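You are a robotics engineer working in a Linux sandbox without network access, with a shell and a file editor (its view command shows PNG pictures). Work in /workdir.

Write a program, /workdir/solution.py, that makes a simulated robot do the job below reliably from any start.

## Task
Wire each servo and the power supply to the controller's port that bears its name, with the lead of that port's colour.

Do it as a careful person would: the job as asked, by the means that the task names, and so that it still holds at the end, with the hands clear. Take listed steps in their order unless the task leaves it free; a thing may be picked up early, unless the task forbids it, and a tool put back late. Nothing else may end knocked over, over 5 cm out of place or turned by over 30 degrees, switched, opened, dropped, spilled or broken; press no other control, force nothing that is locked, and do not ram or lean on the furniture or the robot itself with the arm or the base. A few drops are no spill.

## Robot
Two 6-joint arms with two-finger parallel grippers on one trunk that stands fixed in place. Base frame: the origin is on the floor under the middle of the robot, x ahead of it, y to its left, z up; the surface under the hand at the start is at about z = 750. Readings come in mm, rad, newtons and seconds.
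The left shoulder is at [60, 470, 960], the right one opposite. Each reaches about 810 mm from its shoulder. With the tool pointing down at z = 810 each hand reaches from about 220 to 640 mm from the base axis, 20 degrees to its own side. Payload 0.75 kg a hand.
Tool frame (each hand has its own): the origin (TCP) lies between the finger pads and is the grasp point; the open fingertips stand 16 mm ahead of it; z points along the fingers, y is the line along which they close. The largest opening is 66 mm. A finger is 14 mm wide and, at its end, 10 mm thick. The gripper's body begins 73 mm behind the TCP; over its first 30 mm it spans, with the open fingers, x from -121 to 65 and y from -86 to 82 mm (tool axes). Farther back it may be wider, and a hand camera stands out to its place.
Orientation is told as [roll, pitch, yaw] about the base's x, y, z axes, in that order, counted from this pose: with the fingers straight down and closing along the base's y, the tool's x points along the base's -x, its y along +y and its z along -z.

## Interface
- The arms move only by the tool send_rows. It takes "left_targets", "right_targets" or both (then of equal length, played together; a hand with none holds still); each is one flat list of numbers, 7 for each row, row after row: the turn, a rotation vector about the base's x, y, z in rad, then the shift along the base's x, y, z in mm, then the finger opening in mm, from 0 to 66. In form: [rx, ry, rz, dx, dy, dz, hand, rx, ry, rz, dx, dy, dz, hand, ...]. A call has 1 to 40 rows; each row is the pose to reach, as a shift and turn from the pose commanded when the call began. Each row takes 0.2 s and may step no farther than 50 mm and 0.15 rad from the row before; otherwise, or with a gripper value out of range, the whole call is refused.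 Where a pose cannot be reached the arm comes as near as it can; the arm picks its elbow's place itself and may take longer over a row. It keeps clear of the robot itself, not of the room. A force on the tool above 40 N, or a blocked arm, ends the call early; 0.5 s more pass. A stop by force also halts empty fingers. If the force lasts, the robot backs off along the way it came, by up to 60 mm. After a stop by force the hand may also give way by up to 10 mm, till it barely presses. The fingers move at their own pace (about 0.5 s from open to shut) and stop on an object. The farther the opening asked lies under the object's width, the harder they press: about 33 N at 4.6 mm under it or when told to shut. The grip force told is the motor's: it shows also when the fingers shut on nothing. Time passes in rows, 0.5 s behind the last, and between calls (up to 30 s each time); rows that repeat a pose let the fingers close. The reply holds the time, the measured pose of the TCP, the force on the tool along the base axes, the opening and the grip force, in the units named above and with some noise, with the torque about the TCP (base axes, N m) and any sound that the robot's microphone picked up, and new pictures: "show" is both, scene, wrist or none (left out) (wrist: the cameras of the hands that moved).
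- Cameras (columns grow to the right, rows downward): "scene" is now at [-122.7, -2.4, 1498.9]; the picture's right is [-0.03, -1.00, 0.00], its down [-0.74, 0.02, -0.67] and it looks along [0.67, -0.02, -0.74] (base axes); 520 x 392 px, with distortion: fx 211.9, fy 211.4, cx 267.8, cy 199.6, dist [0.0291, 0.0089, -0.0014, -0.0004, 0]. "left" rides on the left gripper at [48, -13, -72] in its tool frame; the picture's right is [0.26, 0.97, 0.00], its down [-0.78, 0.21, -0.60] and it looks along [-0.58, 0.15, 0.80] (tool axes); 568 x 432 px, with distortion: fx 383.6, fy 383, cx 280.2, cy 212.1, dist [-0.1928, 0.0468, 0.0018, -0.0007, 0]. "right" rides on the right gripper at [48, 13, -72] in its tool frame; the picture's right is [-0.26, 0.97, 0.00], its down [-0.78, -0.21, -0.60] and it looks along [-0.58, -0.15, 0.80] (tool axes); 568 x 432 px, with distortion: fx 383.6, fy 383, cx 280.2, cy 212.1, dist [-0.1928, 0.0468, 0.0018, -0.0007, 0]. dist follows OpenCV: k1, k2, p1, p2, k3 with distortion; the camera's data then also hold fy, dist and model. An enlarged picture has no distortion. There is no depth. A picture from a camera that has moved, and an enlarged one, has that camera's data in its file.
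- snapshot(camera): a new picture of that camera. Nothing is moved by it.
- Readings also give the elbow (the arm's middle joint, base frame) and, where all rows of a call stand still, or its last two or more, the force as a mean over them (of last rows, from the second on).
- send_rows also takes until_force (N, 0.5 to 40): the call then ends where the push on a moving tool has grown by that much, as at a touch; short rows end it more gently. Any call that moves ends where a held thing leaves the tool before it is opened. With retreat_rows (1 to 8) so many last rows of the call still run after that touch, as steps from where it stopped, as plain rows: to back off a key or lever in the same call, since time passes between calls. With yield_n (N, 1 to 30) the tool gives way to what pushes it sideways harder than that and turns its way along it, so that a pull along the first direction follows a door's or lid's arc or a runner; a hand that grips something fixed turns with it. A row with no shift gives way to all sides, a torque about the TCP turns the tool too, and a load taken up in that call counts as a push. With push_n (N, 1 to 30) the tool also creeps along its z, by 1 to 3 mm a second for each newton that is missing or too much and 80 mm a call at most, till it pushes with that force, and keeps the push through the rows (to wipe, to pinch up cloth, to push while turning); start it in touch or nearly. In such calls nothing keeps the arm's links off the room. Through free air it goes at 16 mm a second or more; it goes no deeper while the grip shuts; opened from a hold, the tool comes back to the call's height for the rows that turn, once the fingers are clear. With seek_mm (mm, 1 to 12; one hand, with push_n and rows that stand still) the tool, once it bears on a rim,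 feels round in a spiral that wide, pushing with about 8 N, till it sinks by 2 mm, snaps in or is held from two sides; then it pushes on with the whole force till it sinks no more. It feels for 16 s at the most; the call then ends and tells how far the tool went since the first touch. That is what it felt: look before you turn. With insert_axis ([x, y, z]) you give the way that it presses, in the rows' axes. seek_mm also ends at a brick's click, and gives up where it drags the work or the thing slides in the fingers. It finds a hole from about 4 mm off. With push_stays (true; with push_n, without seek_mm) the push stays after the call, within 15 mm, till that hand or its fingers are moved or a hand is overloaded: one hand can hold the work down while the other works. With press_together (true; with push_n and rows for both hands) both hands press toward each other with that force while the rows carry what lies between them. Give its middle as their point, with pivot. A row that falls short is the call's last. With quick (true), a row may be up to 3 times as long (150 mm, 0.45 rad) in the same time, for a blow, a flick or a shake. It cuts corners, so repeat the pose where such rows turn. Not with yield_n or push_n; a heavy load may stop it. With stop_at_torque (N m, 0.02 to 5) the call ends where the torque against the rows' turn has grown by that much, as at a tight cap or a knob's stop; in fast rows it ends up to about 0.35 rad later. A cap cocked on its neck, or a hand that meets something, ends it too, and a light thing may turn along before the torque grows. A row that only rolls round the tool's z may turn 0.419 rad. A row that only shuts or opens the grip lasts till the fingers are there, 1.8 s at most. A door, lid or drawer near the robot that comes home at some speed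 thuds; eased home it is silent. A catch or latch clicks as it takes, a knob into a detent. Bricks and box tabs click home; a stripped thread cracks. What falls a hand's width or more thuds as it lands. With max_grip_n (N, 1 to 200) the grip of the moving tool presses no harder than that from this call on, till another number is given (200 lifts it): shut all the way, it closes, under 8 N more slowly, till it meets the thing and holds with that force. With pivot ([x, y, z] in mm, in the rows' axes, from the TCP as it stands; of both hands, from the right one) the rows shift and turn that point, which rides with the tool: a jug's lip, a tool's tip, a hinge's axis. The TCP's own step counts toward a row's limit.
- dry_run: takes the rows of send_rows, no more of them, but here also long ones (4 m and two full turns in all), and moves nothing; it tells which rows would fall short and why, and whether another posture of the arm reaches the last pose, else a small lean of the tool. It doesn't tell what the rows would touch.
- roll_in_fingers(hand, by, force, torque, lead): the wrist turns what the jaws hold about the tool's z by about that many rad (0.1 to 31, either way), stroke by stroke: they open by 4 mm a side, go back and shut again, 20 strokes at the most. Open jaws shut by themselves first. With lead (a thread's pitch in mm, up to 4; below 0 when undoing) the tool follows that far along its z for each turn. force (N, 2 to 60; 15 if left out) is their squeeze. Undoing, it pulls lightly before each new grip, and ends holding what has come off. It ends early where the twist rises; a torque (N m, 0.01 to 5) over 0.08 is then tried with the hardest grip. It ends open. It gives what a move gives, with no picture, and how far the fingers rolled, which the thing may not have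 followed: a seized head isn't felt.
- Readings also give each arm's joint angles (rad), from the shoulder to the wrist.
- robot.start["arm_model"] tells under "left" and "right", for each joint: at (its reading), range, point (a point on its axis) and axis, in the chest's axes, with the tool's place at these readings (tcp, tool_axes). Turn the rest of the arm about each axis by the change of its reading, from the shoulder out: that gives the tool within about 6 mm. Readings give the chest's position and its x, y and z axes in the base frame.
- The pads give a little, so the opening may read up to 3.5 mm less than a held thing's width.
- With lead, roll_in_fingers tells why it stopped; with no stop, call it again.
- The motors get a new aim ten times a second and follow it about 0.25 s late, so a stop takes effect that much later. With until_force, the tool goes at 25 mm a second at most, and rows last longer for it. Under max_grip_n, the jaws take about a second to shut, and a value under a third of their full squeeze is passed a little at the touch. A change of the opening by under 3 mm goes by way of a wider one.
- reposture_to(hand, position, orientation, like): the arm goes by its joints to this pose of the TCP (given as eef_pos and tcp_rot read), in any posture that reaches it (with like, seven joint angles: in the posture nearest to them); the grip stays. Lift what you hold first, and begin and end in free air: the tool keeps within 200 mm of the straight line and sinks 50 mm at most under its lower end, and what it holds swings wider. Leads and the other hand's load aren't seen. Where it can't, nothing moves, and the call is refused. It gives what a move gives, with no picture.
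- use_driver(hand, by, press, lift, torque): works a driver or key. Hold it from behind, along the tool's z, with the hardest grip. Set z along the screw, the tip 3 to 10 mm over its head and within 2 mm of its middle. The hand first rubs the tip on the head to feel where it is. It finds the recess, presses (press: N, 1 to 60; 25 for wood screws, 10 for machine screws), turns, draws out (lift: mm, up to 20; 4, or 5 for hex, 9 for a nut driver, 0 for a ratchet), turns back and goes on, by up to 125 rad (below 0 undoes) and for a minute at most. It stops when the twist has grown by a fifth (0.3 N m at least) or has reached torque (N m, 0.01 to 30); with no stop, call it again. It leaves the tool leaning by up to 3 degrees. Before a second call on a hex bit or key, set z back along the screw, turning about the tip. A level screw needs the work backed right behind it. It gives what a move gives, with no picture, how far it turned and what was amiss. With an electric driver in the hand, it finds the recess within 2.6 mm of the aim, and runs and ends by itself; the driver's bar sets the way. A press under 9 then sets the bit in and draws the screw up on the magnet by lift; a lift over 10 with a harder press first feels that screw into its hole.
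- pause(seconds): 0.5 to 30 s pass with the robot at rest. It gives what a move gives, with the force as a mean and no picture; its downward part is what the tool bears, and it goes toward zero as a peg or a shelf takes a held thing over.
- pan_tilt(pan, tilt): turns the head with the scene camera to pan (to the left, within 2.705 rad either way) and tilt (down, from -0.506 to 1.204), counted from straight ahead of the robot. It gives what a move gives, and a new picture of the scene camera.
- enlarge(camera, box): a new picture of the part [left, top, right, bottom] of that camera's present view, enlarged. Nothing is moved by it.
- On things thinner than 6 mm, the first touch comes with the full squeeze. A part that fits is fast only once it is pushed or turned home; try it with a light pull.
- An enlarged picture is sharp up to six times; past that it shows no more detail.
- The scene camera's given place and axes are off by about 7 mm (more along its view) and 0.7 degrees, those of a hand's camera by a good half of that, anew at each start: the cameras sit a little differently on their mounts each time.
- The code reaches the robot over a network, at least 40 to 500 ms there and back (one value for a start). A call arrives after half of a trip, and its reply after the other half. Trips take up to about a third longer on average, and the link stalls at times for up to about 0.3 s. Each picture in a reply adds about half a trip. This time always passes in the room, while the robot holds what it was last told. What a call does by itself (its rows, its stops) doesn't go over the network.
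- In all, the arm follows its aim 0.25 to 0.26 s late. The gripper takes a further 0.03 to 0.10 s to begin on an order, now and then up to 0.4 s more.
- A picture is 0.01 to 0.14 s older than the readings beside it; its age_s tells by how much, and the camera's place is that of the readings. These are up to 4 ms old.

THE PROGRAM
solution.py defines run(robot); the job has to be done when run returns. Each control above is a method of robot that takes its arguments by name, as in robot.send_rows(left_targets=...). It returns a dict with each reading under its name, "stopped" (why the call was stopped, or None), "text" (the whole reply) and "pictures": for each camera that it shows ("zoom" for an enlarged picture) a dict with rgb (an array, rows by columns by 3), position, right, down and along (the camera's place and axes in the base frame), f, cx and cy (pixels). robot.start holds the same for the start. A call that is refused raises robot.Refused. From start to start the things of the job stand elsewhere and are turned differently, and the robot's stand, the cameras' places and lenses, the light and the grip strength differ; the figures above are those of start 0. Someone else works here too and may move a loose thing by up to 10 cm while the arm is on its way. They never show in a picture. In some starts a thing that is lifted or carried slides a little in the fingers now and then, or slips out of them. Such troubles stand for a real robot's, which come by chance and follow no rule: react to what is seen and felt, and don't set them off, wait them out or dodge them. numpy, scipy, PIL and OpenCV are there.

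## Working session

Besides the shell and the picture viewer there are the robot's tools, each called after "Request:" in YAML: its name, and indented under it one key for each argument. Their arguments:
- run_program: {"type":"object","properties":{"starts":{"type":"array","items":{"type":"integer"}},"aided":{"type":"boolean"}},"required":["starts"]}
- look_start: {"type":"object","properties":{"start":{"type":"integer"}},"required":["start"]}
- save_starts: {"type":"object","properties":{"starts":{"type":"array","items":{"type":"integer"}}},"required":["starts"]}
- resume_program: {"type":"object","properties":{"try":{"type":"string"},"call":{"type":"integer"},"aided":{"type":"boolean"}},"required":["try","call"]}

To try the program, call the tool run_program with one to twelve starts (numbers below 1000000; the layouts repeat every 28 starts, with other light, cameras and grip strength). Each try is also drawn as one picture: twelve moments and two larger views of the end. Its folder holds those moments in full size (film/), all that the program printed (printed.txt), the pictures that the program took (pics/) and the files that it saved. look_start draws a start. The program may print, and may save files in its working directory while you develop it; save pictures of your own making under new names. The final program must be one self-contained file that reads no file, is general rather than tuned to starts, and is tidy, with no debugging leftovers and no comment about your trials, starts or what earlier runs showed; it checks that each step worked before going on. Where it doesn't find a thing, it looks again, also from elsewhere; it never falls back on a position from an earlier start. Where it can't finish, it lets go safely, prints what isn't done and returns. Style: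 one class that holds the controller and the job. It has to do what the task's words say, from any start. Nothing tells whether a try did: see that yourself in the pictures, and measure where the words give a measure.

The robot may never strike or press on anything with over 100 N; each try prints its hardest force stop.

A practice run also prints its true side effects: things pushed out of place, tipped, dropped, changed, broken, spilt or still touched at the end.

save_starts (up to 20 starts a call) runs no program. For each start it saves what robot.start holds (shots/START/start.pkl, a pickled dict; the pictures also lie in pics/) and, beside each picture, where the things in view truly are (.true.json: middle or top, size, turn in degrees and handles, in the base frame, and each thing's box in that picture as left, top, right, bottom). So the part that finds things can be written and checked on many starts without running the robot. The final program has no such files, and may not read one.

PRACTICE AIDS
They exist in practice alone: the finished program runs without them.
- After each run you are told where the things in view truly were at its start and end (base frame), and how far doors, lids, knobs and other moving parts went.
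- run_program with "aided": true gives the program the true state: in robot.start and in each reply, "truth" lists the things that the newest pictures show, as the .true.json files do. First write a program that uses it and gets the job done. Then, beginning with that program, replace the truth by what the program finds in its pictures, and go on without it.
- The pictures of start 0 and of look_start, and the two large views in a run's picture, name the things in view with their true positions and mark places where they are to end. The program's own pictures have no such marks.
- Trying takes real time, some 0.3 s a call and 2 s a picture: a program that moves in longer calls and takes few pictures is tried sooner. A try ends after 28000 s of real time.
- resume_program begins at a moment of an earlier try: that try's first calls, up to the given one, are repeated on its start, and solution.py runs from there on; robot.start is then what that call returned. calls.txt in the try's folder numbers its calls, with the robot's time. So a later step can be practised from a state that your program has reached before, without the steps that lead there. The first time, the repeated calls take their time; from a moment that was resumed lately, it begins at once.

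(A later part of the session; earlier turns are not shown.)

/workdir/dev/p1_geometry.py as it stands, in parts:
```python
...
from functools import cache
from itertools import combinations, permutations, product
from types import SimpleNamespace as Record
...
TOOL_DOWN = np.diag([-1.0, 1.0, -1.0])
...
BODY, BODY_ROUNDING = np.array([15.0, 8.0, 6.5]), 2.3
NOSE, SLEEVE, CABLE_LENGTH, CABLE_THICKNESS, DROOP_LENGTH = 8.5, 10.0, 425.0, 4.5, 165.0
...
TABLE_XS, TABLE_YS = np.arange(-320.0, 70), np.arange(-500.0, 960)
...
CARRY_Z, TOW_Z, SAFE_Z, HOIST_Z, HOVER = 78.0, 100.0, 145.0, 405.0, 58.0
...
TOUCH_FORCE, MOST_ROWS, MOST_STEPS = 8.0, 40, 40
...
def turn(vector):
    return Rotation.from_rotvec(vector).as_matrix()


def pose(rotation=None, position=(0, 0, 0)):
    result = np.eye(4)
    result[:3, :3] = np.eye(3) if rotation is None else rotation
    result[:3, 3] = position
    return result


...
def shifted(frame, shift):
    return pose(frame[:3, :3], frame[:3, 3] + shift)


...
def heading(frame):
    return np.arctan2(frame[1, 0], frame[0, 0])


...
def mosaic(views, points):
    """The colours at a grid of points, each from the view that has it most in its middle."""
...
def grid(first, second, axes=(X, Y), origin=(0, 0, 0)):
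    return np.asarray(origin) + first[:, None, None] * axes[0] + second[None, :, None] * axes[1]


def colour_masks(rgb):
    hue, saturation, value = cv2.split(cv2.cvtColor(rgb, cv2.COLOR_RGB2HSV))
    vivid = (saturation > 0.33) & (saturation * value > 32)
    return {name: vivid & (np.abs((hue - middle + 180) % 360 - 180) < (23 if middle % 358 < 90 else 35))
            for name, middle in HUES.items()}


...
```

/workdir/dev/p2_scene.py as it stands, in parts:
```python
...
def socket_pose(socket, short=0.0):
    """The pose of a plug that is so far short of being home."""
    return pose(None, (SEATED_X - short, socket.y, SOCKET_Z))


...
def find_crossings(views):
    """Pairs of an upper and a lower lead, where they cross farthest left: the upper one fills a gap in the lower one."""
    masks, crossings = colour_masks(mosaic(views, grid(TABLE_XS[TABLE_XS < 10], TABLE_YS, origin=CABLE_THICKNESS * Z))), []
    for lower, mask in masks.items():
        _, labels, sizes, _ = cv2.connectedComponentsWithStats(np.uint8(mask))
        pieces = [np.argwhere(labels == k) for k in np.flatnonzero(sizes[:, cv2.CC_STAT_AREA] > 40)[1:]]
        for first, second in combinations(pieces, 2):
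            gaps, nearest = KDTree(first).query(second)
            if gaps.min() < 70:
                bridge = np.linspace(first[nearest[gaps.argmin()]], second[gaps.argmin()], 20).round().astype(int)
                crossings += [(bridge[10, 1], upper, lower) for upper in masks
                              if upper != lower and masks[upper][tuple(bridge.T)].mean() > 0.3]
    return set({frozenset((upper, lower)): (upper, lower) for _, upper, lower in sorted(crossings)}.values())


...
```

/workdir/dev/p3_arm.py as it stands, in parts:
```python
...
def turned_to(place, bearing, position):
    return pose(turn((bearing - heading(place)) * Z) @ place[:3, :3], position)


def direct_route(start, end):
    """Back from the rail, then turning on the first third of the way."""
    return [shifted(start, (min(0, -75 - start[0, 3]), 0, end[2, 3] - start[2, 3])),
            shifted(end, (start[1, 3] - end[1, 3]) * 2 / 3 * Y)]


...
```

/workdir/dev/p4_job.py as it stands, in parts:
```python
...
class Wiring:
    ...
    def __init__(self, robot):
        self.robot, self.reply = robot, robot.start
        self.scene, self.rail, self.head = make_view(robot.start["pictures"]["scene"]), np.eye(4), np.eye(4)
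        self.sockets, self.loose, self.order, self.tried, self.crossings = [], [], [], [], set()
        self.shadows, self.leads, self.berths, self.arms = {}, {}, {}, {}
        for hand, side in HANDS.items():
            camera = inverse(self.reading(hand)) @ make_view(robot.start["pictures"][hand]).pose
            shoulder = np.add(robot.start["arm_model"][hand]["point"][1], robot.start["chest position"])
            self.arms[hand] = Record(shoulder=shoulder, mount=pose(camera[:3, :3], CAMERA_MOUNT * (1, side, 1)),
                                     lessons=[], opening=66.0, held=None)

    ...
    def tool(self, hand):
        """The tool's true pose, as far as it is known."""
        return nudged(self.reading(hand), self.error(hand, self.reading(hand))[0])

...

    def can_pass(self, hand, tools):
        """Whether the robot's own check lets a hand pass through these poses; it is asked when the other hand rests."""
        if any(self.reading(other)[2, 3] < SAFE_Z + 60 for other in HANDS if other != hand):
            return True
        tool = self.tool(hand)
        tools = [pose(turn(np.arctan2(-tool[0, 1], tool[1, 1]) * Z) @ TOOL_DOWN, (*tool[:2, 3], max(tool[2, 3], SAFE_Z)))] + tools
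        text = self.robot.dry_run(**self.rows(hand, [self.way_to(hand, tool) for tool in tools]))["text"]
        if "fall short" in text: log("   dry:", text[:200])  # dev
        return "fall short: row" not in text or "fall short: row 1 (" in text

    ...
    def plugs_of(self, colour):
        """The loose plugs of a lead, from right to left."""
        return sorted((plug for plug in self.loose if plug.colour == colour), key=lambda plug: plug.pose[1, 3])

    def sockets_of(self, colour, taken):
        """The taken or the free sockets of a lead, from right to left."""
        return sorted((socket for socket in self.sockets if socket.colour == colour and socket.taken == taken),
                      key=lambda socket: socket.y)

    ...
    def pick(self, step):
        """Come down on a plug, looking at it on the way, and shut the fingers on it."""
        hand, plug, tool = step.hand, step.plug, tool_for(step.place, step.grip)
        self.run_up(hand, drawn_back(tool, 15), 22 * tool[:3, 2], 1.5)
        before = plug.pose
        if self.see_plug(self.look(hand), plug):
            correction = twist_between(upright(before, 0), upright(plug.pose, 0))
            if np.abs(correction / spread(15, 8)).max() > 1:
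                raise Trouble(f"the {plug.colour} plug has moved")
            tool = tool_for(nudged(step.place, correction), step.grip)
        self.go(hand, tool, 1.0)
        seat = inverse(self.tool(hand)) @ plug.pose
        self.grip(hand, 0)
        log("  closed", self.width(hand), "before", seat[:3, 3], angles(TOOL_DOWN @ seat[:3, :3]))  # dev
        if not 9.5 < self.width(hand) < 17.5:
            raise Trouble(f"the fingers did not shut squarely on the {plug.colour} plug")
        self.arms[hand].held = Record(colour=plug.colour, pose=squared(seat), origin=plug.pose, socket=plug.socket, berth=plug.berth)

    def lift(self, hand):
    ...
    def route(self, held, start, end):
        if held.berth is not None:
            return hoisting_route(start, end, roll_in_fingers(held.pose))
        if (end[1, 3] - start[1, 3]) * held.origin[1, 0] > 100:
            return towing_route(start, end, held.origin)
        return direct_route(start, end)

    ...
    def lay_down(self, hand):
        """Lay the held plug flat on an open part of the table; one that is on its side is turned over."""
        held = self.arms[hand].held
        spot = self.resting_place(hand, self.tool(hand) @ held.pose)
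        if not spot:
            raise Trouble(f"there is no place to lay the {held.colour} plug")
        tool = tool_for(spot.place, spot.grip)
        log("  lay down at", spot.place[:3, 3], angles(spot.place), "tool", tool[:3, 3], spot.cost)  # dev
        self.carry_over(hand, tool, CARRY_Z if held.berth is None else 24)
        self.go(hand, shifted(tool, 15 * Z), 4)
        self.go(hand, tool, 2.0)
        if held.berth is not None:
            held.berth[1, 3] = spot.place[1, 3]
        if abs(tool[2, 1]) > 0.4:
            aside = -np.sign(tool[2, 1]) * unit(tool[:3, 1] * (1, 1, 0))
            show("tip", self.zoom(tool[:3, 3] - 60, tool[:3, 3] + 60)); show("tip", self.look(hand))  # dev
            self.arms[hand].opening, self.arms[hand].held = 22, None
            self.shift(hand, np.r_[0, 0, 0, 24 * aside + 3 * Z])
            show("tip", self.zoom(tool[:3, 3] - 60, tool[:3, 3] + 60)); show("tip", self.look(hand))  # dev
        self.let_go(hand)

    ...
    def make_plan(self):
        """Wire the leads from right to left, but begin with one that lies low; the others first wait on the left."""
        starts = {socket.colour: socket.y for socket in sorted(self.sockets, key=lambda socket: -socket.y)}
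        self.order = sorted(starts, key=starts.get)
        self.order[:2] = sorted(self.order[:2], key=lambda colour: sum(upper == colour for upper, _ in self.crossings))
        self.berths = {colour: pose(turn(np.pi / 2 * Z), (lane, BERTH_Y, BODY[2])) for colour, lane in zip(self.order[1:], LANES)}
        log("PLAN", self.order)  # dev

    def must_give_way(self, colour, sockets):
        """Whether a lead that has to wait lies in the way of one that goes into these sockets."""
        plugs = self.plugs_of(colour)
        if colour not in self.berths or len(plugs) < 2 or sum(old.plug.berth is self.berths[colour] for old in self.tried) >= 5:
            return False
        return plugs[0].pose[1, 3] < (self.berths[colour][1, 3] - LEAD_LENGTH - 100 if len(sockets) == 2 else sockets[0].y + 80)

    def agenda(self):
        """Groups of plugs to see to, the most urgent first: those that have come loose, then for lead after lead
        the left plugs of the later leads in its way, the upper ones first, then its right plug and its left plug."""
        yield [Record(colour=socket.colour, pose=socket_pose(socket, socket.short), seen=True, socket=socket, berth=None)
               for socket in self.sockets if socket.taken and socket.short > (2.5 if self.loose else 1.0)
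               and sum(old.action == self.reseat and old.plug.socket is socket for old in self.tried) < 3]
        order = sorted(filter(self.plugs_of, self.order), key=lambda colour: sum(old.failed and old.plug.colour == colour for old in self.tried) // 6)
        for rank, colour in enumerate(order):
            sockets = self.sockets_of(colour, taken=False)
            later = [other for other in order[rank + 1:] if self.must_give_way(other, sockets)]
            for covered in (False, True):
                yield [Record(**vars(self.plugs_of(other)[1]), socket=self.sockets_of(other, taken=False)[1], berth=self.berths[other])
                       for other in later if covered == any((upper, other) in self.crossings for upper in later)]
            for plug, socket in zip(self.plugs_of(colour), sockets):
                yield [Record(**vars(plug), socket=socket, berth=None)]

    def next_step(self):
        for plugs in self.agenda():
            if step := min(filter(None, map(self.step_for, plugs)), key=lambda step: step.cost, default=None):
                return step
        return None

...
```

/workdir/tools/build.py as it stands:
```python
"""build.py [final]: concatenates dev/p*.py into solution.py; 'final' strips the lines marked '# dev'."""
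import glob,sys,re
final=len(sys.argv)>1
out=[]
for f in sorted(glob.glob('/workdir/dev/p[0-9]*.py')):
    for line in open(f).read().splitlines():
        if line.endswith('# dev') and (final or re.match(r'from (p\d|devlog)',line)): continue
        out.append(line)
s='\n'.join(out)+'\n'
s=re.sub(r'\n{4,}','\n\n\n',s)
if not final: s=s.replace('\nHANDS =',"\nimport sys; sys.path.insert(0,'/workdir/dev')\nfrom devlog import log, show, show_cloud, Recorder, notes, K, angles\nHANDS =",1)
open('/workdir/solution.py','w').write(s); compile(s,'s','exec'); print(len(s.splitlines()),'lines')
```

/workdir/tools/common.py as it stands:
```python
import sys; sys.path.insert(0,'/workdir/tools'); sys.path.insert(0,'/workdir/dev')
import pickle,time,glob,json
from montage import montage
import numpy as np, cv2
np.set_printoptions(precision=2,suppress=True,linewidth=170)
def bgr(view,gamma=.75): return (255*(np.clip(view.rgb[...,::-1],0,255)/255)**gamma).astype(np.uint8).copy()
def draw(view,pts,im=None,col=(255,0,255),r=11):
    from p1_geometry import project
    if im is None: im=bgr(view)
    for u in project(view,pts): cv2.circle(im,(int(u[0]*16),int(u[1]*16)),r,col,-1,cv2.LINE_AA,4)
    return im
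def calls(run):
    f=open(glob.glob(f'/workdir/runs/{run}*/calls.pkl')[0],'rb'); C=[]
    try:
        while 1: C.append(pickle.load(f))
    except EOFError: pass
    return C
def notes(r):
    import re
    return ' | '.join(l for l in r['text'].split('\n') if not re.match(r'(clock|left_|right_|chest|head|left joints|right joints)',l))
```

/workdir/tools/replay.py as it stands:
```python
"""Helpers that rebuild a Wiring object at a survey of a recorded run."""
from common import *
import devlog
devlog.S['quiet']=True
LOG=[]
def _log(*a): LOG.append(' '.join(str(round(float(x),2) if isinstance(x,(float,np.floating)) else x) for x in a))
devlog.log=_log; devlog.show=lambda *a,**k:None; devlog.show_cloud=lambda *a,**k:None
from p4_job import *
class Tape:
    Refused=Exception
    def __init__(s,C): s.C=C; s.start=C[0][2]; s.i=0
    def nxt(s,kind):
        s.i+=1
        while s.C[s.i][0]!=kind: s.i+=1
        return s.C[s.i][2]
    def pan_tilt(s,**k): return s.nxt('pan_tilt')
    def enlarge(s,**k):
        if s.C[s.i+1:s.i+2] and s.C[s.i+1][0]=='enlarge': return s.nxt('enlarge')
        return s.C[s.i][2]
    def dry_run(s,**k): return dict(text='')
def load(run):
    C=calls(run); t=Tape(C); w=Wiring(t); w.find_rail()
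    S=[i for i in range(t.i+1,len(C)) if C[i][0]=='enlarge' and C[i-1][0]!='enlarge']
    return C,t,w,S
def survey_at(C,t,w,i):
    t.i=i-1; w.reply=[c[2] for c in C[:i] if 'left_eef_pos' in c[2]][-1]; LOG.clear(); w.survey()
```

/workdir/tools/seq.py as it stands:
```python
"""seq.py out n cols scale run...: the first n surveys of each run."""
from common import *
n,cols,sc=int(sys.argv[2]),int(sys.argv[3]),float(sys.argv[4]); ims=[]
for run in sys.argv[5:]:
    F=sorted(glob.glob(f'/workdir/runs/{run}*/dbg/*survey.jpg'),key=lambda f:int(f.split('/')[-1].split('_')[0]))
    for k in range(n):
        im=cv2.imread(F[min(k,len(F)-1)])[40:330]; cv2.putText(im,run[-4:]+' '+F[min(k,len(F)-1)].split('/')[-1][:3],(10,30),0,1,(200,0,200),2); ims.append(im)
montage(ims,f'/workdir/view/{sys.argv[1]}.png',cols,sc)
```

```bash
cd /workdir/tools; python3 seq.py m 6 3 0.46 026_start7099 026_start7127 026_start7155; grep -n "crossings\|route\|lay down\|DO\|TROUBLE\|NOTE" ../runs/026_start70{99}/out.txt ../runs/026_start7{099,127,155}/out.txt 2>/dev/null| cut -c17-190
```

```text
t7099/out.txt:30:[52]   crossings {('red', 'green')}
t7099/out.txt:40:[61] DO move_plug left blue [-147.6  165.     5.4] -> 165.2 (11, 0, 0, -7, False) 3.71 
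t7099/out.txt:47:[73]   lay down at [-145.   905.     8.5] [ 0.  0. 90.] tool [-144.9  896.4   20.3] 4.34
t7099/out.txt:48:[73]   route [(-148, 133, 156), (-152, 28, 414), (-152, 68, 414)] [0.5 0.3 0.1 0.9 0.2]
t7099/out.txt:66:[97]   crossings {('red', 'green')}
t7099/out.txt:75:[107] DO move_plug left red [-82.2 287.4   5.3] -> 275.6 (11, -8, 0, 1, False) 4.0 
t7099/out.txt:82:[118]   lay down at [-55.  905.    8.5] [-0.2  0.  90. ] tool [-55.  904.8  19.8] 6.34
t7099/out.txt:83:[118]   route [(-90, 264, 156), (-61, 159, 413), (-61, 199, 413)] [0.  0.1 0.4 0.4 0.8]
t7099/out.txt:101:[141]   crossings {('green', 'red')}
t7099/out.txt:111:[151] DO move_plug left green [-90.7 329.9   8.8] -> 63.0 (22, 0, 15, 0, False) 6.61 
t7099/out.txt:132:[180] TROUBLE there is no place to lay the green plug
t7099/out.txt:146:[193] TROUBLE in recover there is no place to lay the green plug
t7099/out.txt:161:[206]   crossings {('green', 'red')}
t7099/out.txt:175:[223] DO move_plug left green [-59.  303.3   7.2] -> 63.0 (11, 0, 30, 0, False) 4.65 
t7099/out.txt:182:[234]   lay down at [-95.  905.    8.5] [180.   0.  90.] tool [-94.9 901.3  19.6] 7.58
t7099/out.txt:183:[234]   route [(-84, 288, 155), (-101, 182, 413), (-101, 222, 413)] [0.  0.1 0.1 0.2 0.5]
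t7099/out.txt:184:[238]    NOTE: heard: thud, thud [-4.4, -1.7, -4.0]
t7099/out.txt:198:[258]   crossings set()
t7127/out.txt:30:[53]   crossings {('red', 'green')}
t7127/out.txt:40:[61] DO move_plug left blue [-146.8  164.8    6.6] -> 165.2 (22, 0, 0, 1, False) 3.11 
t7127/out.txt:47:[73]   lay down at [-145.   905.     8.5] [ 0.  0. 90.] tool [-145.2  900.6   20.9] 4.42
t7127/out.txt:48:[73]   route [(-148, 132, 157), (-152, 27, 414), (-152, 67, 414)] [0.8 0.6 0.4 1.1 0.2]
t7127/out.txt:60:[95]   crossings {('red', 'green')}
t7127/out.txt:68:[104] DO move_plug left red [-81.4 287.2   5.4] -> 275.2 (11, -8, 0, 1, False) 4.12 
t7127/out.txt:75:[118]   lay down at [-55.  905.    8.5] [-0.5  0.  90. ] tool [-55.  903.9  18.6] 6.61
t7127/out.txt:76:[118]   route [(-87, 262, 155), (-61, 157, 413), (-61, 197, 413)] [0.2 0.5 1.4 0.5 1.5]
t7127/out.txt:88:[138]   crossings {('green', 'red')}
t7127/out.txt:97:[148] DO move_plug left green [-87.5 327.3   8.3] -> 63.0 (22, 0, 15, 0, False) 6.65 
t7127/out.txt:101:[153] TROUBLE the hand did not get where it was sent
t7127/out.txt:110:[164]   crossings {('green', 'red')}
t7127/out.txt:123:[185] DO drag_cable left green [-66.  366.4   7.2] -> 63.0 (0, 0, 25, 'pinch') 6.4 [ 3.9 34.8  0. ]
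t7127/out.txt:138:[207]   crossings {('green', 'red')}
t7155/out.txt:30:[54]   crossings {('red', 'green')}
t7155/out.txt:40:[63] DO move_plug left blue [-147.3  165.7    5.2] -> 165.6 (22, 0, 0, 1, False) 3.12 
t7155/out.txt:48:[77]   lay down at [-145.   905.     8.5] [ 0.  0. 90.] tool [-144.9  903.8   20.9] 4.35
t7155/out.txt:49:[77]   route [(-152, 138, 157), (-152, 33, 414), (-152, 73, 414)] [0.6 0.6 0.3 0.9 0.2]
t7155/out.txt:61:[99]   crossings {('red', 'green')}
t7155/out.txt:69:[106] DO move_plug left red [-80.3 288.8   4.1] -> 275.6 (22, -8, -15, 0, False) 4.12 
t7155/out.txt:76:[118]   lay down at [-55.  905.    8.5] [-0.1  0.  90. ] tool [-54.9 902.6  21.6] 6.32
t7155/out.txt:77:[118]   route [(-87, 257, 157), (-63, 152, 415), (-63, 192, 415)] [0.2 0.1 0.4 0.5 0.7]
t7155/out.txt:89:[138]   crossings {('green', 'red')}
t7155/out.txt:98:[149] DO move_plug left green [-93.9 319.1   9.3] -> 63.0 (11, 0, 15, 0, False) 6.77 
t7155/out.txt:102:[154] TROUBLE the hand did not get where it was sent
t7155/out.txt:111:[165]   crossings {('green', 'red')}
t7155/out.txt:130:[196] DO drag_cable left green [-72.6 360.6   2.2] -> 63.0 (15, 0, 0, 'pinch') 6.57 [22.2 27.1  0. ]
t7155/out.txt:134:[206] TROUBLE the fingers did not shut on the green cable alone
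t7155/out.txt:143:[216]   crossings {('green', 'red')}
t7155/out.txt:156:[238] DO drag_cable left green [-86.6 348.8   4. ] -> 63.0 (0, 0, 0, 'pinch') 4.25 [ 0.5 35.   0. ]
t7155/out.txt:171:[261]   crossings {('green', 'red')}
```

View /workdir/view/m.png

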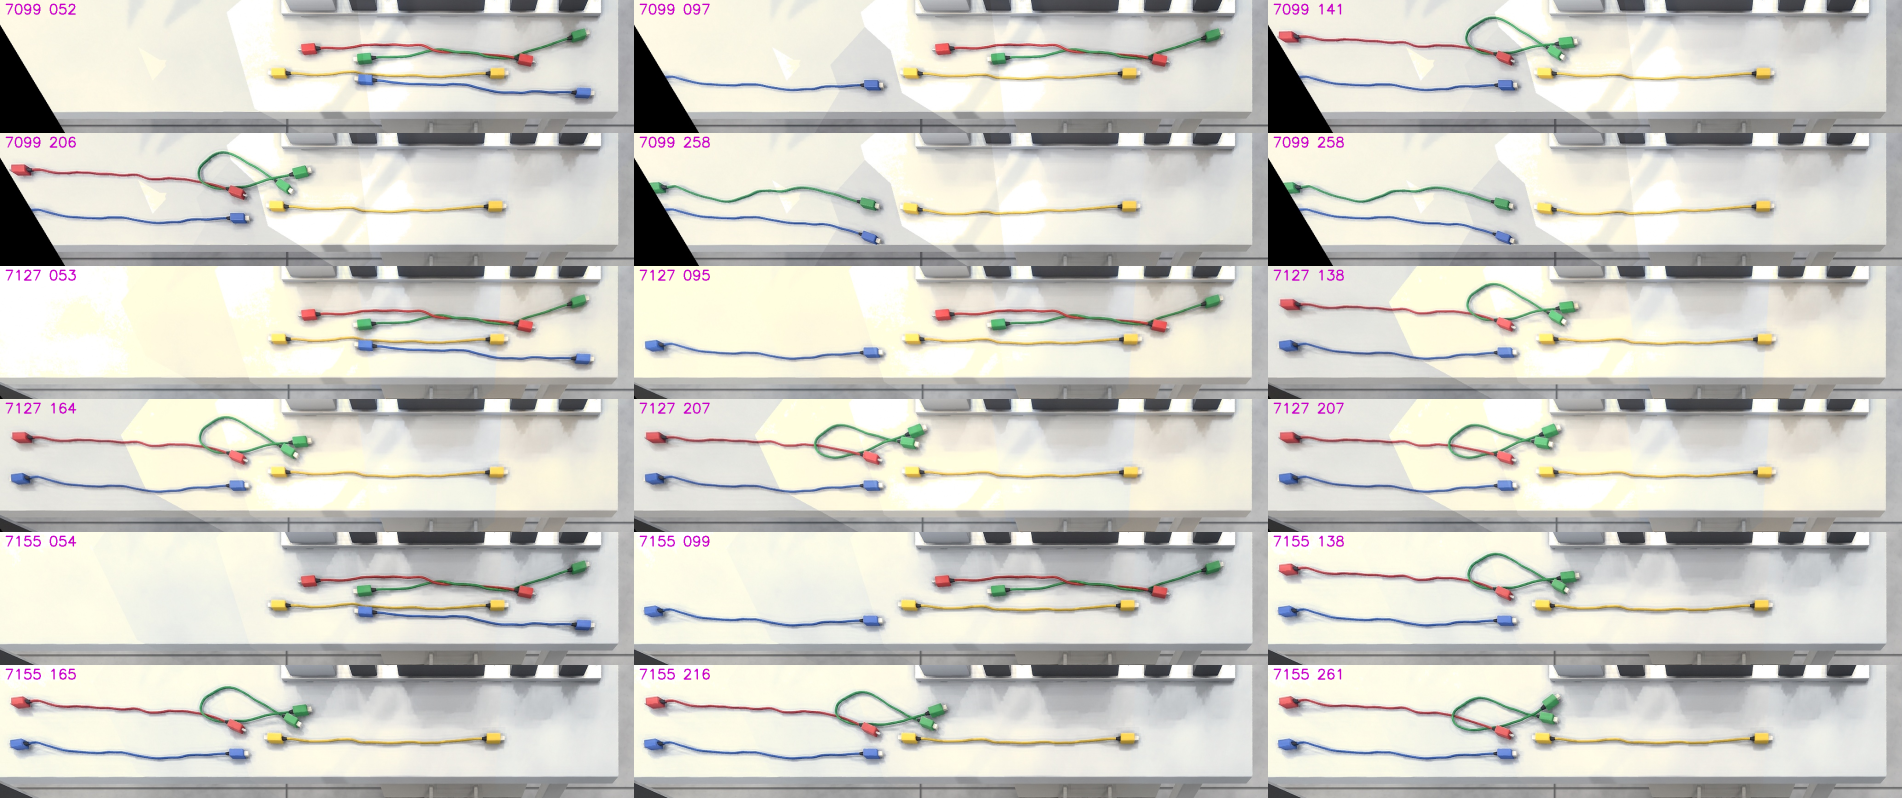

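```bash
cd /workdir; python3 - <<'E'
p='dev/p2_scene.py'; s=open(p).read()
s=s.replace('''    """Pairs of an upper and a lower lead, where they cross farthest left: the upper one fills a gap in the lower one."""''',
'''    """For two leads that cross, the upper and the lower one where they do so farthest left, and how often they
    take turns on top. The upper lead fills a gap in the lower one."""''')
s=s.replace('''    return set({frozenset((upper, lower)): (upper, lower) for _, upper, lower in sorted(crossings)}.values())
''','''    pairs = [(upper, lower) for _, upper, lower in sorted(crossings, reverse=True)]
    turns = ([pair for pair, _ in groupby(pair for pair in pairs if set(pair) == set(both))] for both in pairs)
    return {sequence[0]: len(sequence) for sequence in turns}
''')
open(p,'w').write(s)
p='dev/p1_geometry.py'; s=open(p).read()
s=s.replace("from itertools import combinations, permutations, product","from itertools import combinations, groupby, permutations, product")
open(p,'w').write(s)

p='dev/p3_arm.py'; s=open(p).read()
s=s.replace('''    return [shifted(start, (min(0, -75 - start[0, 3]), 0, end[2, 3] - start[2, 3])),
            shifted(end, (start[1, 3] - end[1, 3]) * 2 / 3 * Y)]
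''','''    first = shifted(start, (min(0, -75 - start[0, 3]), 0, end[2, 3] - start[2, 3]))
    last = shifted(end, (start[1, 3] - end[1, 3]) * 2 / 3 * Y)
    return [first, turned_to(first, (heading(first) + heading(last)) / 2, (first[:3, 3] + last[:3, 3]) / 2), last]
''')
open(p,'w').write(s)

p='dev/p4_job.py'; s=open(p).read()
s=s.replace("self.crossings = [], [], [], [], set()","self.crossings = [], [], [], [], {}")
old=s[s.index("        tool = self.tool(hand)\n        tools = [pose(turn(np.arctan2"):s.index("        text = self.robot.dry_run")]
new='''        now = self.tool(hand)
        first, last = (np.arctan2(-tool[0, 1], tool[1, 1]) for tool in (now, tools[0]))
        tools = [pose(turn(yaw * Z) @ TOOL_DOWN, (*place[:2], max(place[2], SAFE_Z)))
                 for yaw, place in ((first, now[:3, 3]), ((first + last) / 2, (now[:3, 3] + tools[0][:3, 3]) / 2))] + tools
'''
s=s.replace(old,new)
s=s.replace('''        return "fall short: row" not in text or "fall short: row 1 (" in text''','''        return not {"3", "4"} & set(re.findall(r"row (\\d)", text.partition("fall short")[2]))''') if False else s
s=s.replace("origin=plug.pose, socket=plug.socket, berth=plug.berth)","origin=plug.pose, socket=plug.socket,\n                                      berth=plug.berth, hoist=plug.hoist)")
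s=s.replace("""        if held.berth is not None:
            return hoisting_route""","""        if held.hoist:
            return hoisting_route""")
s=s.replace("CARRY_Z if held.berth is None else 24)","24 if held.hoist else CARRY_Z)")
old=s[s.index("    def agenda(self):"):s.index("    def next_step")]
new='''    def left_plug(self, colour, berth, hoist):
        socket = self.sockets_of(colour, taken=False)[1]
        return Record(**vars(self.plugs_of(colour)[1]), socket=socket, berth=berth, hoist=hoist)

    def untwisting(self, upper, lower):
        """The left plug of a lead that is twisted round another, to be laid on the far side of that one."""
        (x, y), beside = self.plugs_of(upper)[1].pose[:2, 3], self.plugs_of(lower)[1].pose[0, 3]
        return self.left_plug(upper, pose(turn(np.pi / 2 * Z), (beside + 65 * np.sign(beside - x), y, BODY[2])), False)

    def clearing(self, colours):
        """Groups of plugs by which to take leads out of the way: the upper leads first, twisted ones once undone."""
        twisted = [pair for pair, turns in self.crossings.items() if turns > 2 and set(pair) & set(colours)
                   and all(len(self.plugs_of(colour)) == 2 for colour in pair)
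                   and sum(old.plug.berth is not None and not old.plug.hoist for old in self.tried) < 4]
        covered = {lower for upper, lower in self.crossings if upper in colours}.union(*twisted)
        yield [self.left_plug(colour, self.berths[colour], True) for colour in colours if colour not in covered]
        yield [self.untwisting(*pair) for pair in twisted]
        yield [self.left_plug(colour, self.berths[colour], True) for colour in colours if colour in covered]

    def agenda(self):
        """Groups of plugs to see to, the most urgent first: those that have come loose, then for lead after lead
        the later leads that are in its way, its right plug and its left plug."""
        yield [Record(colour=socket.colour, pose=socket_pose(socket, socket.short), seen=True, socket=socket, berth=None, hoist=False)
               for socket in self.sockets if socket.taken and socket.short > (2.5 if self.loose else 1.0)
               and sum(old.action == self.reseat and old.plug.socket is socket for old in self.tried) < 3]
        order = sorted(filter(self.plugs_of, self.order), key=lambda colour: sum(old.failed and old.plug.colour == colour for old in self.tried) // 6)
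        for rank, colour in enumerate(order):
            sockets = self.sockets_of(colour, taken=False)
            yield from self.clearing([other for other in order[rank + 1:] if self.must_give_way(other, sockets)])
            for plug, socket in zip(self.plugs_of(colour), sockets):
                yield [Record(**vars(plug), socket=socket, berth=None, hoist=False)]

'''
s=s.replace(old,new)
open(p,'w').write(s)
E
python3 tools/build.py; grep -h "dry:" runs/026_start7099/out.txt | head -5; grep -h "dry:" runs/021*/out.txt | cut -c1-220| sort | uniq | head -8
```

```text
1601 lines
[169]    dry: left hand would fall short: row 2, 3 (row 2: joint 6 at its end (1 is at the shoulder); short by 337.0 mm and 1.798 rad; another posture of the arm reaches the last pose)
[170]    dry: left hand would fall short: row 2, 3 (row 2: joint 6 at its end (1 is at the shoulder); short by 326.0 mm and 1.78 rad; another posture of the arm reaches the last pose)
[171]    dry: left hand would fall short: row 2, 3 (row 2: joint 6 at its end (1 is at the shoulder); short by 315.0 mm and 1.78 rad; another posture of the arm reaches the last pose)
[172]    dry: left hand would fall short: row 2, 3 (row 2: joint 6 at its end (1 is at the shoulder); short by 304.0 mm and 1.763 rad; another posture of the arm reaches the last pose)
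[173]    dry: left hand would fall short: row 2, 3 (row 2: joint 6 at its end (1 is at the shoulder); short by 292.0 mm and 1.763 rad; another posture of the arm reaches the last pose)
[275]    dry: left hand would fall short: row 1, 2 (row 1: joint 4, 6 at its end (1 is at the shoulder); short by 357.0 mm and 0.035 rad; another posture of the arm reaches the last pose)
[276]    dry: left hand would fall short: row 1, 2 (row 1: joint 4, 6 at its end (1 is at the shoulder); short by 351.0 mm and 0.052 rad; another posture of the arm reaches the last pose)
[277]    dry: left hand would fall short: row 1, 2 (row 1: joint 4, 6 at its end (1 is at the shoulder); short by 344.0 mm and 0.035 rad; another posture of the arm reaches the last pose)
[278]    dry: left hand would fall short: row 1, 2 (row 1: joint 4, 6 at its end (1 is at the shoulder); short by 338.0 mm and 0.035 rad; another posture of the arm reaches the last pose)
[279]    dry: left hand would fall short: row 1, 2 (row 1: joint 4, 6 at its end (1 is at the shoulder); short by 330.0 mm and 0.035 rad; another posture of the arm reaches the last pose)
[280]    dry: left hand would fall short: row 1, 2 (row 1: joint 4, 6 at its end (1 is at the shoulder); short by 325.0 mm and 0.035 rad; another posture of the arm reaches the last pose)
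[281]    dry: left hand would fall short: row 1, 2 (row 1: joint 4, 6 at its end (1 is at the shoulder); short by 316.0 mm and 0.035 rad; another posture of the arm reaches the last pose)
[282]    dry: left hand would fall short: row 1, 2 (row 1: joint 4, 6 at its end (1 is at the shoulder); short by 311.0 mm and 0.035 rad; another posture of the arm reaches the last pose)
```

```bash
cd /workdir; python3 - <<'E'
p='dev/p4_job.py'; s=open(p).read()
s=s.replace('''        return "fall short: row" not in text or "fall short: row 1 (" in text''','''        return not set("34") & set(text.partition("fall short: row")[2].partition("(")[0])''')
s=s.replace("def can_pass(self, hand, tools):\n        \"\"\"Whether the robot's own check lets a hand pass through these poses; it is asked when the other hand rests.\"\"\"","def can_pass(self, hand, tools):\n        \"\"\"Whether the robot's own check lets a hand pass through two poses; it is asked when the other hand rests.\"\"\"")
open(p,'w').write(s)
E
python3 tools/build.py; cd tools; cat > t28.py <<'E'
from replay import *
import sys
for run in sys.argv[1:]:
    C,t,w,S=load(run)
    for i in S[:2]:
        survey_at(C,t,w,i)
        if i==S[0]: w.make_plan()
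        s=w.next_step(); print(run,w.crossings,w.order,s.action.__name__,s.plug.colour,s.plug.berth[:2,3] if s.plug.berth is not None else None,s.plug.hoist)
E
python3 t28.py 026_start7099 026_start7127 026_start7155 025_start7094 024_start7064 024_start7070 024_start7075
```

```text
1601 lines
026_start7099 {('red', 'green'): 2} ['yellow', 'green', 'blue', 'red'] move_plug blue [-145.  905.] True
026_start7099 {} ['yellow', 'green', 'blue', 'red'] move_plug green [-95. 905.] True
026_start7127 {('red', 'green'): 2} ['yellow', 'green', 'blue', 'red'] move_plug blue [-145.  905.] True
026_start7127 {} ['yellow', 'green', 'blue', 'red'] move_plug green [-95. 905.] True
026_start7155 {('red', 'green'): 2} ['yellow', 'green', 'blue', 'red'] move_plug blue [-145.  905.] True
026_start7155 {} ['yellow', 'green', 'blue', 'red'] move_plug green [-95. 905.] True
025_start7094 {('green', 'red'): 1, ('yellow', 'green'): 1} ['yellow', 'green', 'blue', 'red'] move_plug blue [-145.  905.] True
025_start7094 {('yellow', 'green'): 1} ['yellow', 'green', 'blue', 'red'] move_plug green [-95. 905.] True
024_start7064 {('blue', 'red'): 1, ('blue', 'green'): 1, ('yellow', 'blue'): 1} ['green', 'yellow', 'blue', 'red'] move_plug yellow [-95. 905.] True
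024_start7064 {} ['green', 'yellow', 'blue', 'red'] move_plug red [-55. 905.] True
024_start7070 {('red', 'green'): 1, ('red', 'yellow'): 1, ('yellow', 'green'): 1} ['green', 'yellow', 'blue', 'red'] move_plug blue [-145.  905.] True
024_start7070 {('yellow', 'blue'): 1} ['green', 'yellow', 'blue', 'red'] move_plug yellow [-95. 905.] True
024_start7075 {('blue', 'yellow'): 1, ('blue', 'green'): 1, ('yellow', 'green'): 1} ['green', 'yellow', 'blue', 'red'] move_plug red [-55. 905.] True
024_start7075 {} ['green', 'yellow', 'blue', 'red'] move_plug yellow [-95. 905.] True
```

```bash
cd /workdir/tools; cat > t29.py <<'E'
from replay import *
import sys, p2_scene, p4_job
def raw(views):
    masks, crossings = colour_masks(mosaic(views, grid(TABLE_XS[TABLE_XS < 10], TABLE_YS, origin=CABLE_THICKNESS * Z))), []
    for lower, mask in masks.items():
        _, labels, sizes, _ = cv2.connectedComponentsWithStats(np.uint8(mask))
        pieces = [np.argwhere(labels == k) for k in np.flatnonzero(sizes[:, cv2.CC_STAT_AREA] > 40)[1:]]
        if lower in('red','green'): print(' ',lower,[(int(p[:,1].min()-500),int(p[:,1].max()-500)) for p in pieces])
        for first, second in combinations(pieces, 2):
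            gaps, nearest = KDTree(first).query(second)
            if gaps.min() < 70:
                bridge = np.linspace(first[nearest[gaps.argmin()]], second[gaps.argmin()], 20).round().astype(int)
                print('   ',lower,bridge[10,1]-500,round(gaps.min()),{u:round(float(masks[u][tuple(bridge.T)].mean()),2) for u in masks if u!=lower and masks[u][tuple(bridge.T)].any()})
    return {}
p4_job.find_crossings=raw
for run in sys.argv[1:]:
    C,t,w,S=load(run); print(run); survey_at(C,t,w,S[0])
E
python3 t29.py 026_start7099 026_start7127 024_start7071 023_start7043 021_start7015
```

```text
026_start7099
  red [(-199, -166), (-158, -90), (270, 304), (-21, 263)]
    red -162 10 {}
    red -54 69 {'green': 0.55}
    red 266 10 {}
    yellow -101 10 {}
    yellow 331 9 {}
  green [(151, 182), (-146, 13), (22, 142), (-274, -173), (-314, -282)]
    green 147 10 {}
    green 18 10 {'red': 0.65, 'yellow': 0.05}
    green -160 30 {'red': 0.25, 'yellow': 0.05}
    green -279 10 {}
    blue -287 9 {}
    blue 145 9 {}
026_start7127
  red [(-199, -165), (-158, -90), (270, 304), (-21, 263)]
    red -162 9 {}
    red -54 69 {'green': 0.65}
    red 267 9 {}
    yellow -100 10 {}
    yellow 330 9 {}
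  green [(151, 182), (-145, 12), (23, 142), (-273, -174), (-313, -281)]
    green 147 10 {}
    green 18 12 {'red': 0.7}
    green -160 32 {'red': 0.2, 'yellow': 0.1}
    green -278 9 {}
    blue -286 9 {}
    blue 145 9 {}
024_start7071
  red [(-199, -166), (-158, -90), (270, 304), (-21, 263)]
    red -162 9 {}
    red -54 69 {'green': 0.6}
    red 266 10 {}
    yellow -101 10 {}
    yellow 331 9 {}
  green [(151, 183), (-144, 13), (22, 142), (-274, -175), (-314, -282)]
    green 147 10 {}
    green 18 10 {'red': 0.6, 'yellow': 0.2}
    green -160 34 {'red': 0.25, 'yellow': 0.05}
    green -279 10 {}
    blue -287 9 {}
    blue 145 9 {}
023_start7043
  red [(-199, -166), (-158, -90), (270, 304), (-22, 263)]
    red -162 9 {}
    red -54 68 {'green': 0.6}
    red 267 9 {}
    yellow -101 9 {}
    yellow 330 9 {}
  green [(151, 182), (-146, 12), (22, 141), (-274, -175), (-314, -282)]
    green 146 11 {}
    green 17 11 {'red': 0.7}
    green -161 31 {'red': 0.4, 'yellow': 0.15}
    green -279 9 {}
    blue -287 9 {}
    blue 145 9 {}
021_start7015
  red [(-199, -166), (-158, -90), (270, 304), (-20, 263)]
    red -162 9 {}
    red 266 10 {}
    yellow -101 10 {}
    yellow 331 9 {}
  green [(151, 182), (-145, 13), (22, 142), (-273, -173), (-314, -281)]
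    green 147 10 {}
    green 18 10 {'red': 0.7}
    green -160 31 {'red': 0.25, 'yellow': 0.05}
    green -278 10 {}
    blue -286 9 {}
    blue 145 9 {}
```

```bash
cd /workdir; python3 - <<'E'
p='dev/p2_scene.py'; s=open(p).read()
old=s[s.index("            if gaps.min() < 70:"):s.index("    pairs = [(upper, lower)")]
new='''            bridge = np.linspace(first[nearest[gaps.argmin()]], second[gaps.argmin()], 20).round().astype(int)
            share, upper = max((masks[upper][tuple(bridge.T)].mean(), upper) for upper in masks if upper != lower)
            if gaps.min() < 100 and share > 0.12:
                crossings.append((bridge[10, 1], upper, lower))
'''
s=s.replace(old,new); open(p,'w').write(s)
E
python3 tools/build.py; cd tools; cat > t28.py <<'E'
from replay import *
import sys,glob,os
out=[]
for d in sorted(glob.glob('/workdir/runs/0[12]*'))[int(sys.argv[1])::2]:
    run=os.path.basename(d)
    if run[:3]<'017': continue
    try:
        C,t,w,S=load(run); survey_at(C,t,w,S[0]); w.make_plan()
        print('%02d'%(int(run.split('start')[1])%28),' '.join(sorted(f'{u[0]}/{l[0]}'+(f'*{n}' if n>1 else '') for (u,l),n in w.crossings.items())),'->',w.order[0],flush=True)
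    except Exception as e: print('??',run,type(e).__name__)
E
(python3 t28.py 0 > /tmp/a.txt &); python3 t28.py 1 > /tmp/b.txt; sleep 20; cat /tmp/a.txt /tmp/b.txt | grep -v '??' | sort | uniq -c; cat /tmp/[ab].txt | grep -c '??'
```

```text
1601 lines
Still running in the background as job /tmp/bash_jobs.1000/d3963612448f (pid 4489).
```

```bash
cat /tmp/bash_jobs.1000/d3963612448f/stdout
```

```text
1601 lines
      5 00 y/b -> green
      3 01 b/y g/b y/g -> yellow
      1 03  -> yellow
      2 05  -> yellow
      5 08 b/g b/r y/b -> green
      1 09 r/g -> yellow
      8 10 g/r y/g -> yellow
      5 12 y/g -> green
      5 14 r/g r/y y/g -> green
     10 15 r/g*3 -> yellow
      1 17 g/y -> yellow
      4 19 b/g b/y y/g -> green
      2 21 r/y -> yellow
      1 22 r/g -> yellow
      3 23 g/b -> yellow
      1 25 g/r -> yellow
28
```

Request:
run_program:
  starts: [7099,7127,7183]

```text
start 7099: the program ran to its end; ended at 454 s after 218 calls; force stops 0; side effects: none; picture: runs/027_start7099/film.png
truly, at the start (base frame, mm): green lead middle [438.0, -57.0, 754.0]; green plug middle [423.0, 175.0, 756.0], turned 6.0 degrees; green plug middle [473.0, -285.0, 756.0], turned -164.0 degrees; red lead middle [445.0, 61.0, 754.0]; red plug middle [443.0, 295.0, 756.0], turned 5.0 degrees; red plug middle [420.0, -171.0, 757.0], turned 168.0 degrees; yellow lead middle [391.0, 124.0, 753.0]; yellow plug middle [391.0, 359.0, 756.0], turned 0.0 degrees; yellow plug middle [391.0, -110.0, 756.0], turned 180.0 degrees; blue lead middle [363.0, -61.0, 753.0]; blue plug middle [377.0, 173.0, 756.0], turned -4.0 degrees; blue plug middle [349.0, -295.0, 756.0], turned 176.0 degrees
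truly, at the end (base frame, mm): green lead middle [414.0, 682.0, 754.0]; green plug middle [429.0, 913.0, 759.0], turned 1.0 degrees; green plug middle [413.0, 448.0, 756.0], turned -179.0 degrees; red lead middle [464.0, 682.0, 753.0]; red plug middle [468.0, 916.0, 757.0], turned 0.0 degrees; red plug middle [465.0, 447.0, 756.0], turned 179.0 degrees; yellow lead middle [390.0, 125.0, 753.0]; yellow plug middle [391.0, 359.0, 756.0], turned 0.0 degrees; yellow plug middle [390.0, -110.0, 756.0], turned -178.0 degrees; blue lead middle [365.0, 681.0, 753.0]; blue plug middle [362.0, 446.0, 756.0], turned 179.0 degrees
truly, parts that move: top drawer cabinet drawer slides from 0 (shut) to 455 (open) mm: 0 at the start, 0 to 0 on the way, 0 at the end; black turntable turns from 0 (shut) to 360 (open) degrees: -0 at the start, -0 to -0 on the way, -0 at the end
Not done: the blue lead at its port, the yellow lead at its port, the red lead at its port, the green lead at its port, the yellow lead at its device, the red lead at its device, the blue lead at its device, the green lead at its device
steps 4 failed 0 short: [None, None, None, None, None, None, None, None]

start 7127: the program ran to its end; ended at 438 s after 207 calls; force stops 0; side effects: none; picture: runs/027_start7127/film.png
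truly, at the start (base frame, mm): green lead middle [438.0, -57.0, 754.0]; green plug middle [423.0, 175.0, 756.0], turned 6.0 degrees; green plug middle [473.0, -285.0, 756.0], turned -164.0 degrees; red lead middle [445.0, 61.0, 754.0]; red plug middle [443.0, 295.0, 756.0], turned 5.0 degrees; red plug middle [420.0, -171.0, 757.0], turned 168.0 degrees; yellow lead middle [391.0, 124.0, 753.0]; yellow plug middle [391.0, 359.0, 756.0], turned 0.0 degrees; yellow plug middle [391.0, -110.0, 756.0], turned 180.0 degrees; blue lead middle [363.0, -61.0, 753.0]; blue plug middle [377.0, 173.0, 756.0], turned -4.0 degrees; blue plug middle [349.0, -295.0, 756.0], turned 176.0 degrees
truly, at the end (base frame, mm): green lead middle [417.0, 681.0, 753.0]; green plug middle [425.0, 915.0, 758.0], turned 1.0 degrees; green plug middle [419.0, 447.0, 756.0], turned -180.0 degrees; red lead middle [464.0, 668.0, 753.0]; red plug middle [464.0, 903.0, 757.0], turned 1.0 degrees; red plug middle [465.0, 433.0, 756.0], turned 179.0 degrees; yellow lead middle [389.0, 125.0, 753.0]; yellow plug middle [391.0, 360.0, 756.0], turned -1.0 degrees; yellow plug middle [391.0, -109.0, 756.0], turned 180.0 degrees; blue lead middle [362.0, 685.0, 753.0]; blue plug middle [373.0, 918.0, 758.0], turned 3.0 degrees; blue plug middle [360.0, 451.0, 756.0], turned -180.0 degrees
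truly, parts that move: top drawer cabinet drawer slides from 0 (shut) to 455 (open) mm: 0 at the start, 0 to 0 on the way, 0 at the end; black turntable turns from 0 (shut) to 360 (open) degrees: -0 at the start, -0 to -0 on the way, -0 at the end
Not done: the blue lead at its port, the yellow lead at its port, the red lead at its port, the green lead at its port, the blue lead at its device, the yellow lead at its device, the red lead at its device, the green lead at its device
steps 4 failed 0 short: [None, None, None, None, None, None, None, None]

start 7183: the program ran to its end; ended at 416 s after 219 calls; force stops 0; side effects: none; picture: runs/027_start7183/film.png
truly, at the start (base frame, mm): green lead middle [438.0, -57.0, 754.0]; green plug middle [423.0, 175.0, 756.0], turned 6.0 degrees; green plug middle [473.0, -285.0, 756.0], turned -164.0 degrees; red lead middle [445.0, 61.0, 754.0]; red plug middle [443.0, 295.0, 756.0], turned 5.0 degrees; red plug middle [420.0, -171.0, 757.0], turned 168.0 degrees; yellow lead middle [391.0, 124.0, 753.0]; yellow plug middle [391.0, 359.0, 756.0], turned 0.0 degrees; yellow plug middle [391.0, -110.0, 756.0], turned 180.0 degrees; blue lead middle [363.0, -61.0, 753.0]; blue plug middle [377.0, 173.0, 756.0], turned -4.0 degrees; blue plug middle [349.0, -295.0, 756.0], turned 176.0 degrees
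truly, at the end (base frame, mm): green lead middle [414.0, 680.0, 754.0]; green plug middle [427.0, 912.0, 759.0], turned 3.0 degrees; green plug middle [413.0, 446.0, 756.0], turned -179.0 degrees; red lead middle [463.0, 679.0, 753.0]; red plug middle [467.0, 914.0, 757.0], turned 1.0 degrees; red plug middle [463.0, 444.0, 756.0], turned 179.0 degrees; yellow lead middle [387.0, 133.0, 753.0]; yellow plug middle [391.0, 367.0, 756.0], turned -3.0 degrees; yellow plug middle [391.0, -102.0, 756.0], turned -180.0 degrees; blue lead middle [362.0, 681.0, 753.0]; blue plug middle [377.0, 914.0, 758.0], turned 2.0 degrees; blue plug middle [359.0, 447.0, 756.0], turned 180.0 degrees
truly, parts that move: top drawer cabinet drawer slides from 0 (shut) to 455 (open) mm: 0 at the start, 0 to 0 on the way, 0 at the end; black turntable turns from 0 (shut) to 360 (open) degrees: -0 at the start, -0 to -0 on the way, -0 at the end
Not done: the blue lead at its port, the yellow lead at its port, the red lead at its port, the green lead at its port, the yellow lead at its device, the blue lead at its device, the green lead at its device, the red lead at its device
steps 4 failed 0 short: [None, None, None, None, None, None, None, None]
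```

```bash
cd /workdir; python3 - <<'E'
p='dev/p4_job.py'; s=open(p).read()
s='\n'.join(l for l in s.split('\n') if 'PARK_ONLY' not in l and 'else: MOST_ROWS' not in l)
open(p,'w').write(s)
E
python3 tools/build.py; rm -rf dev_v5; cp -r dev dev_v5; head -8 dev/p4_job.py; du -sh runs; df -h /workdir | tail -1
```

```text
1596 lines
from p3_arm import *  # dev
from devlog import log, show, show_cloud, Recorder, notes, K, angles  # dev


class Trouble(Exception):
    """A step did not work."""


7.6G	runs
/dev/vda        252G  9.4G   72G  12% /
```

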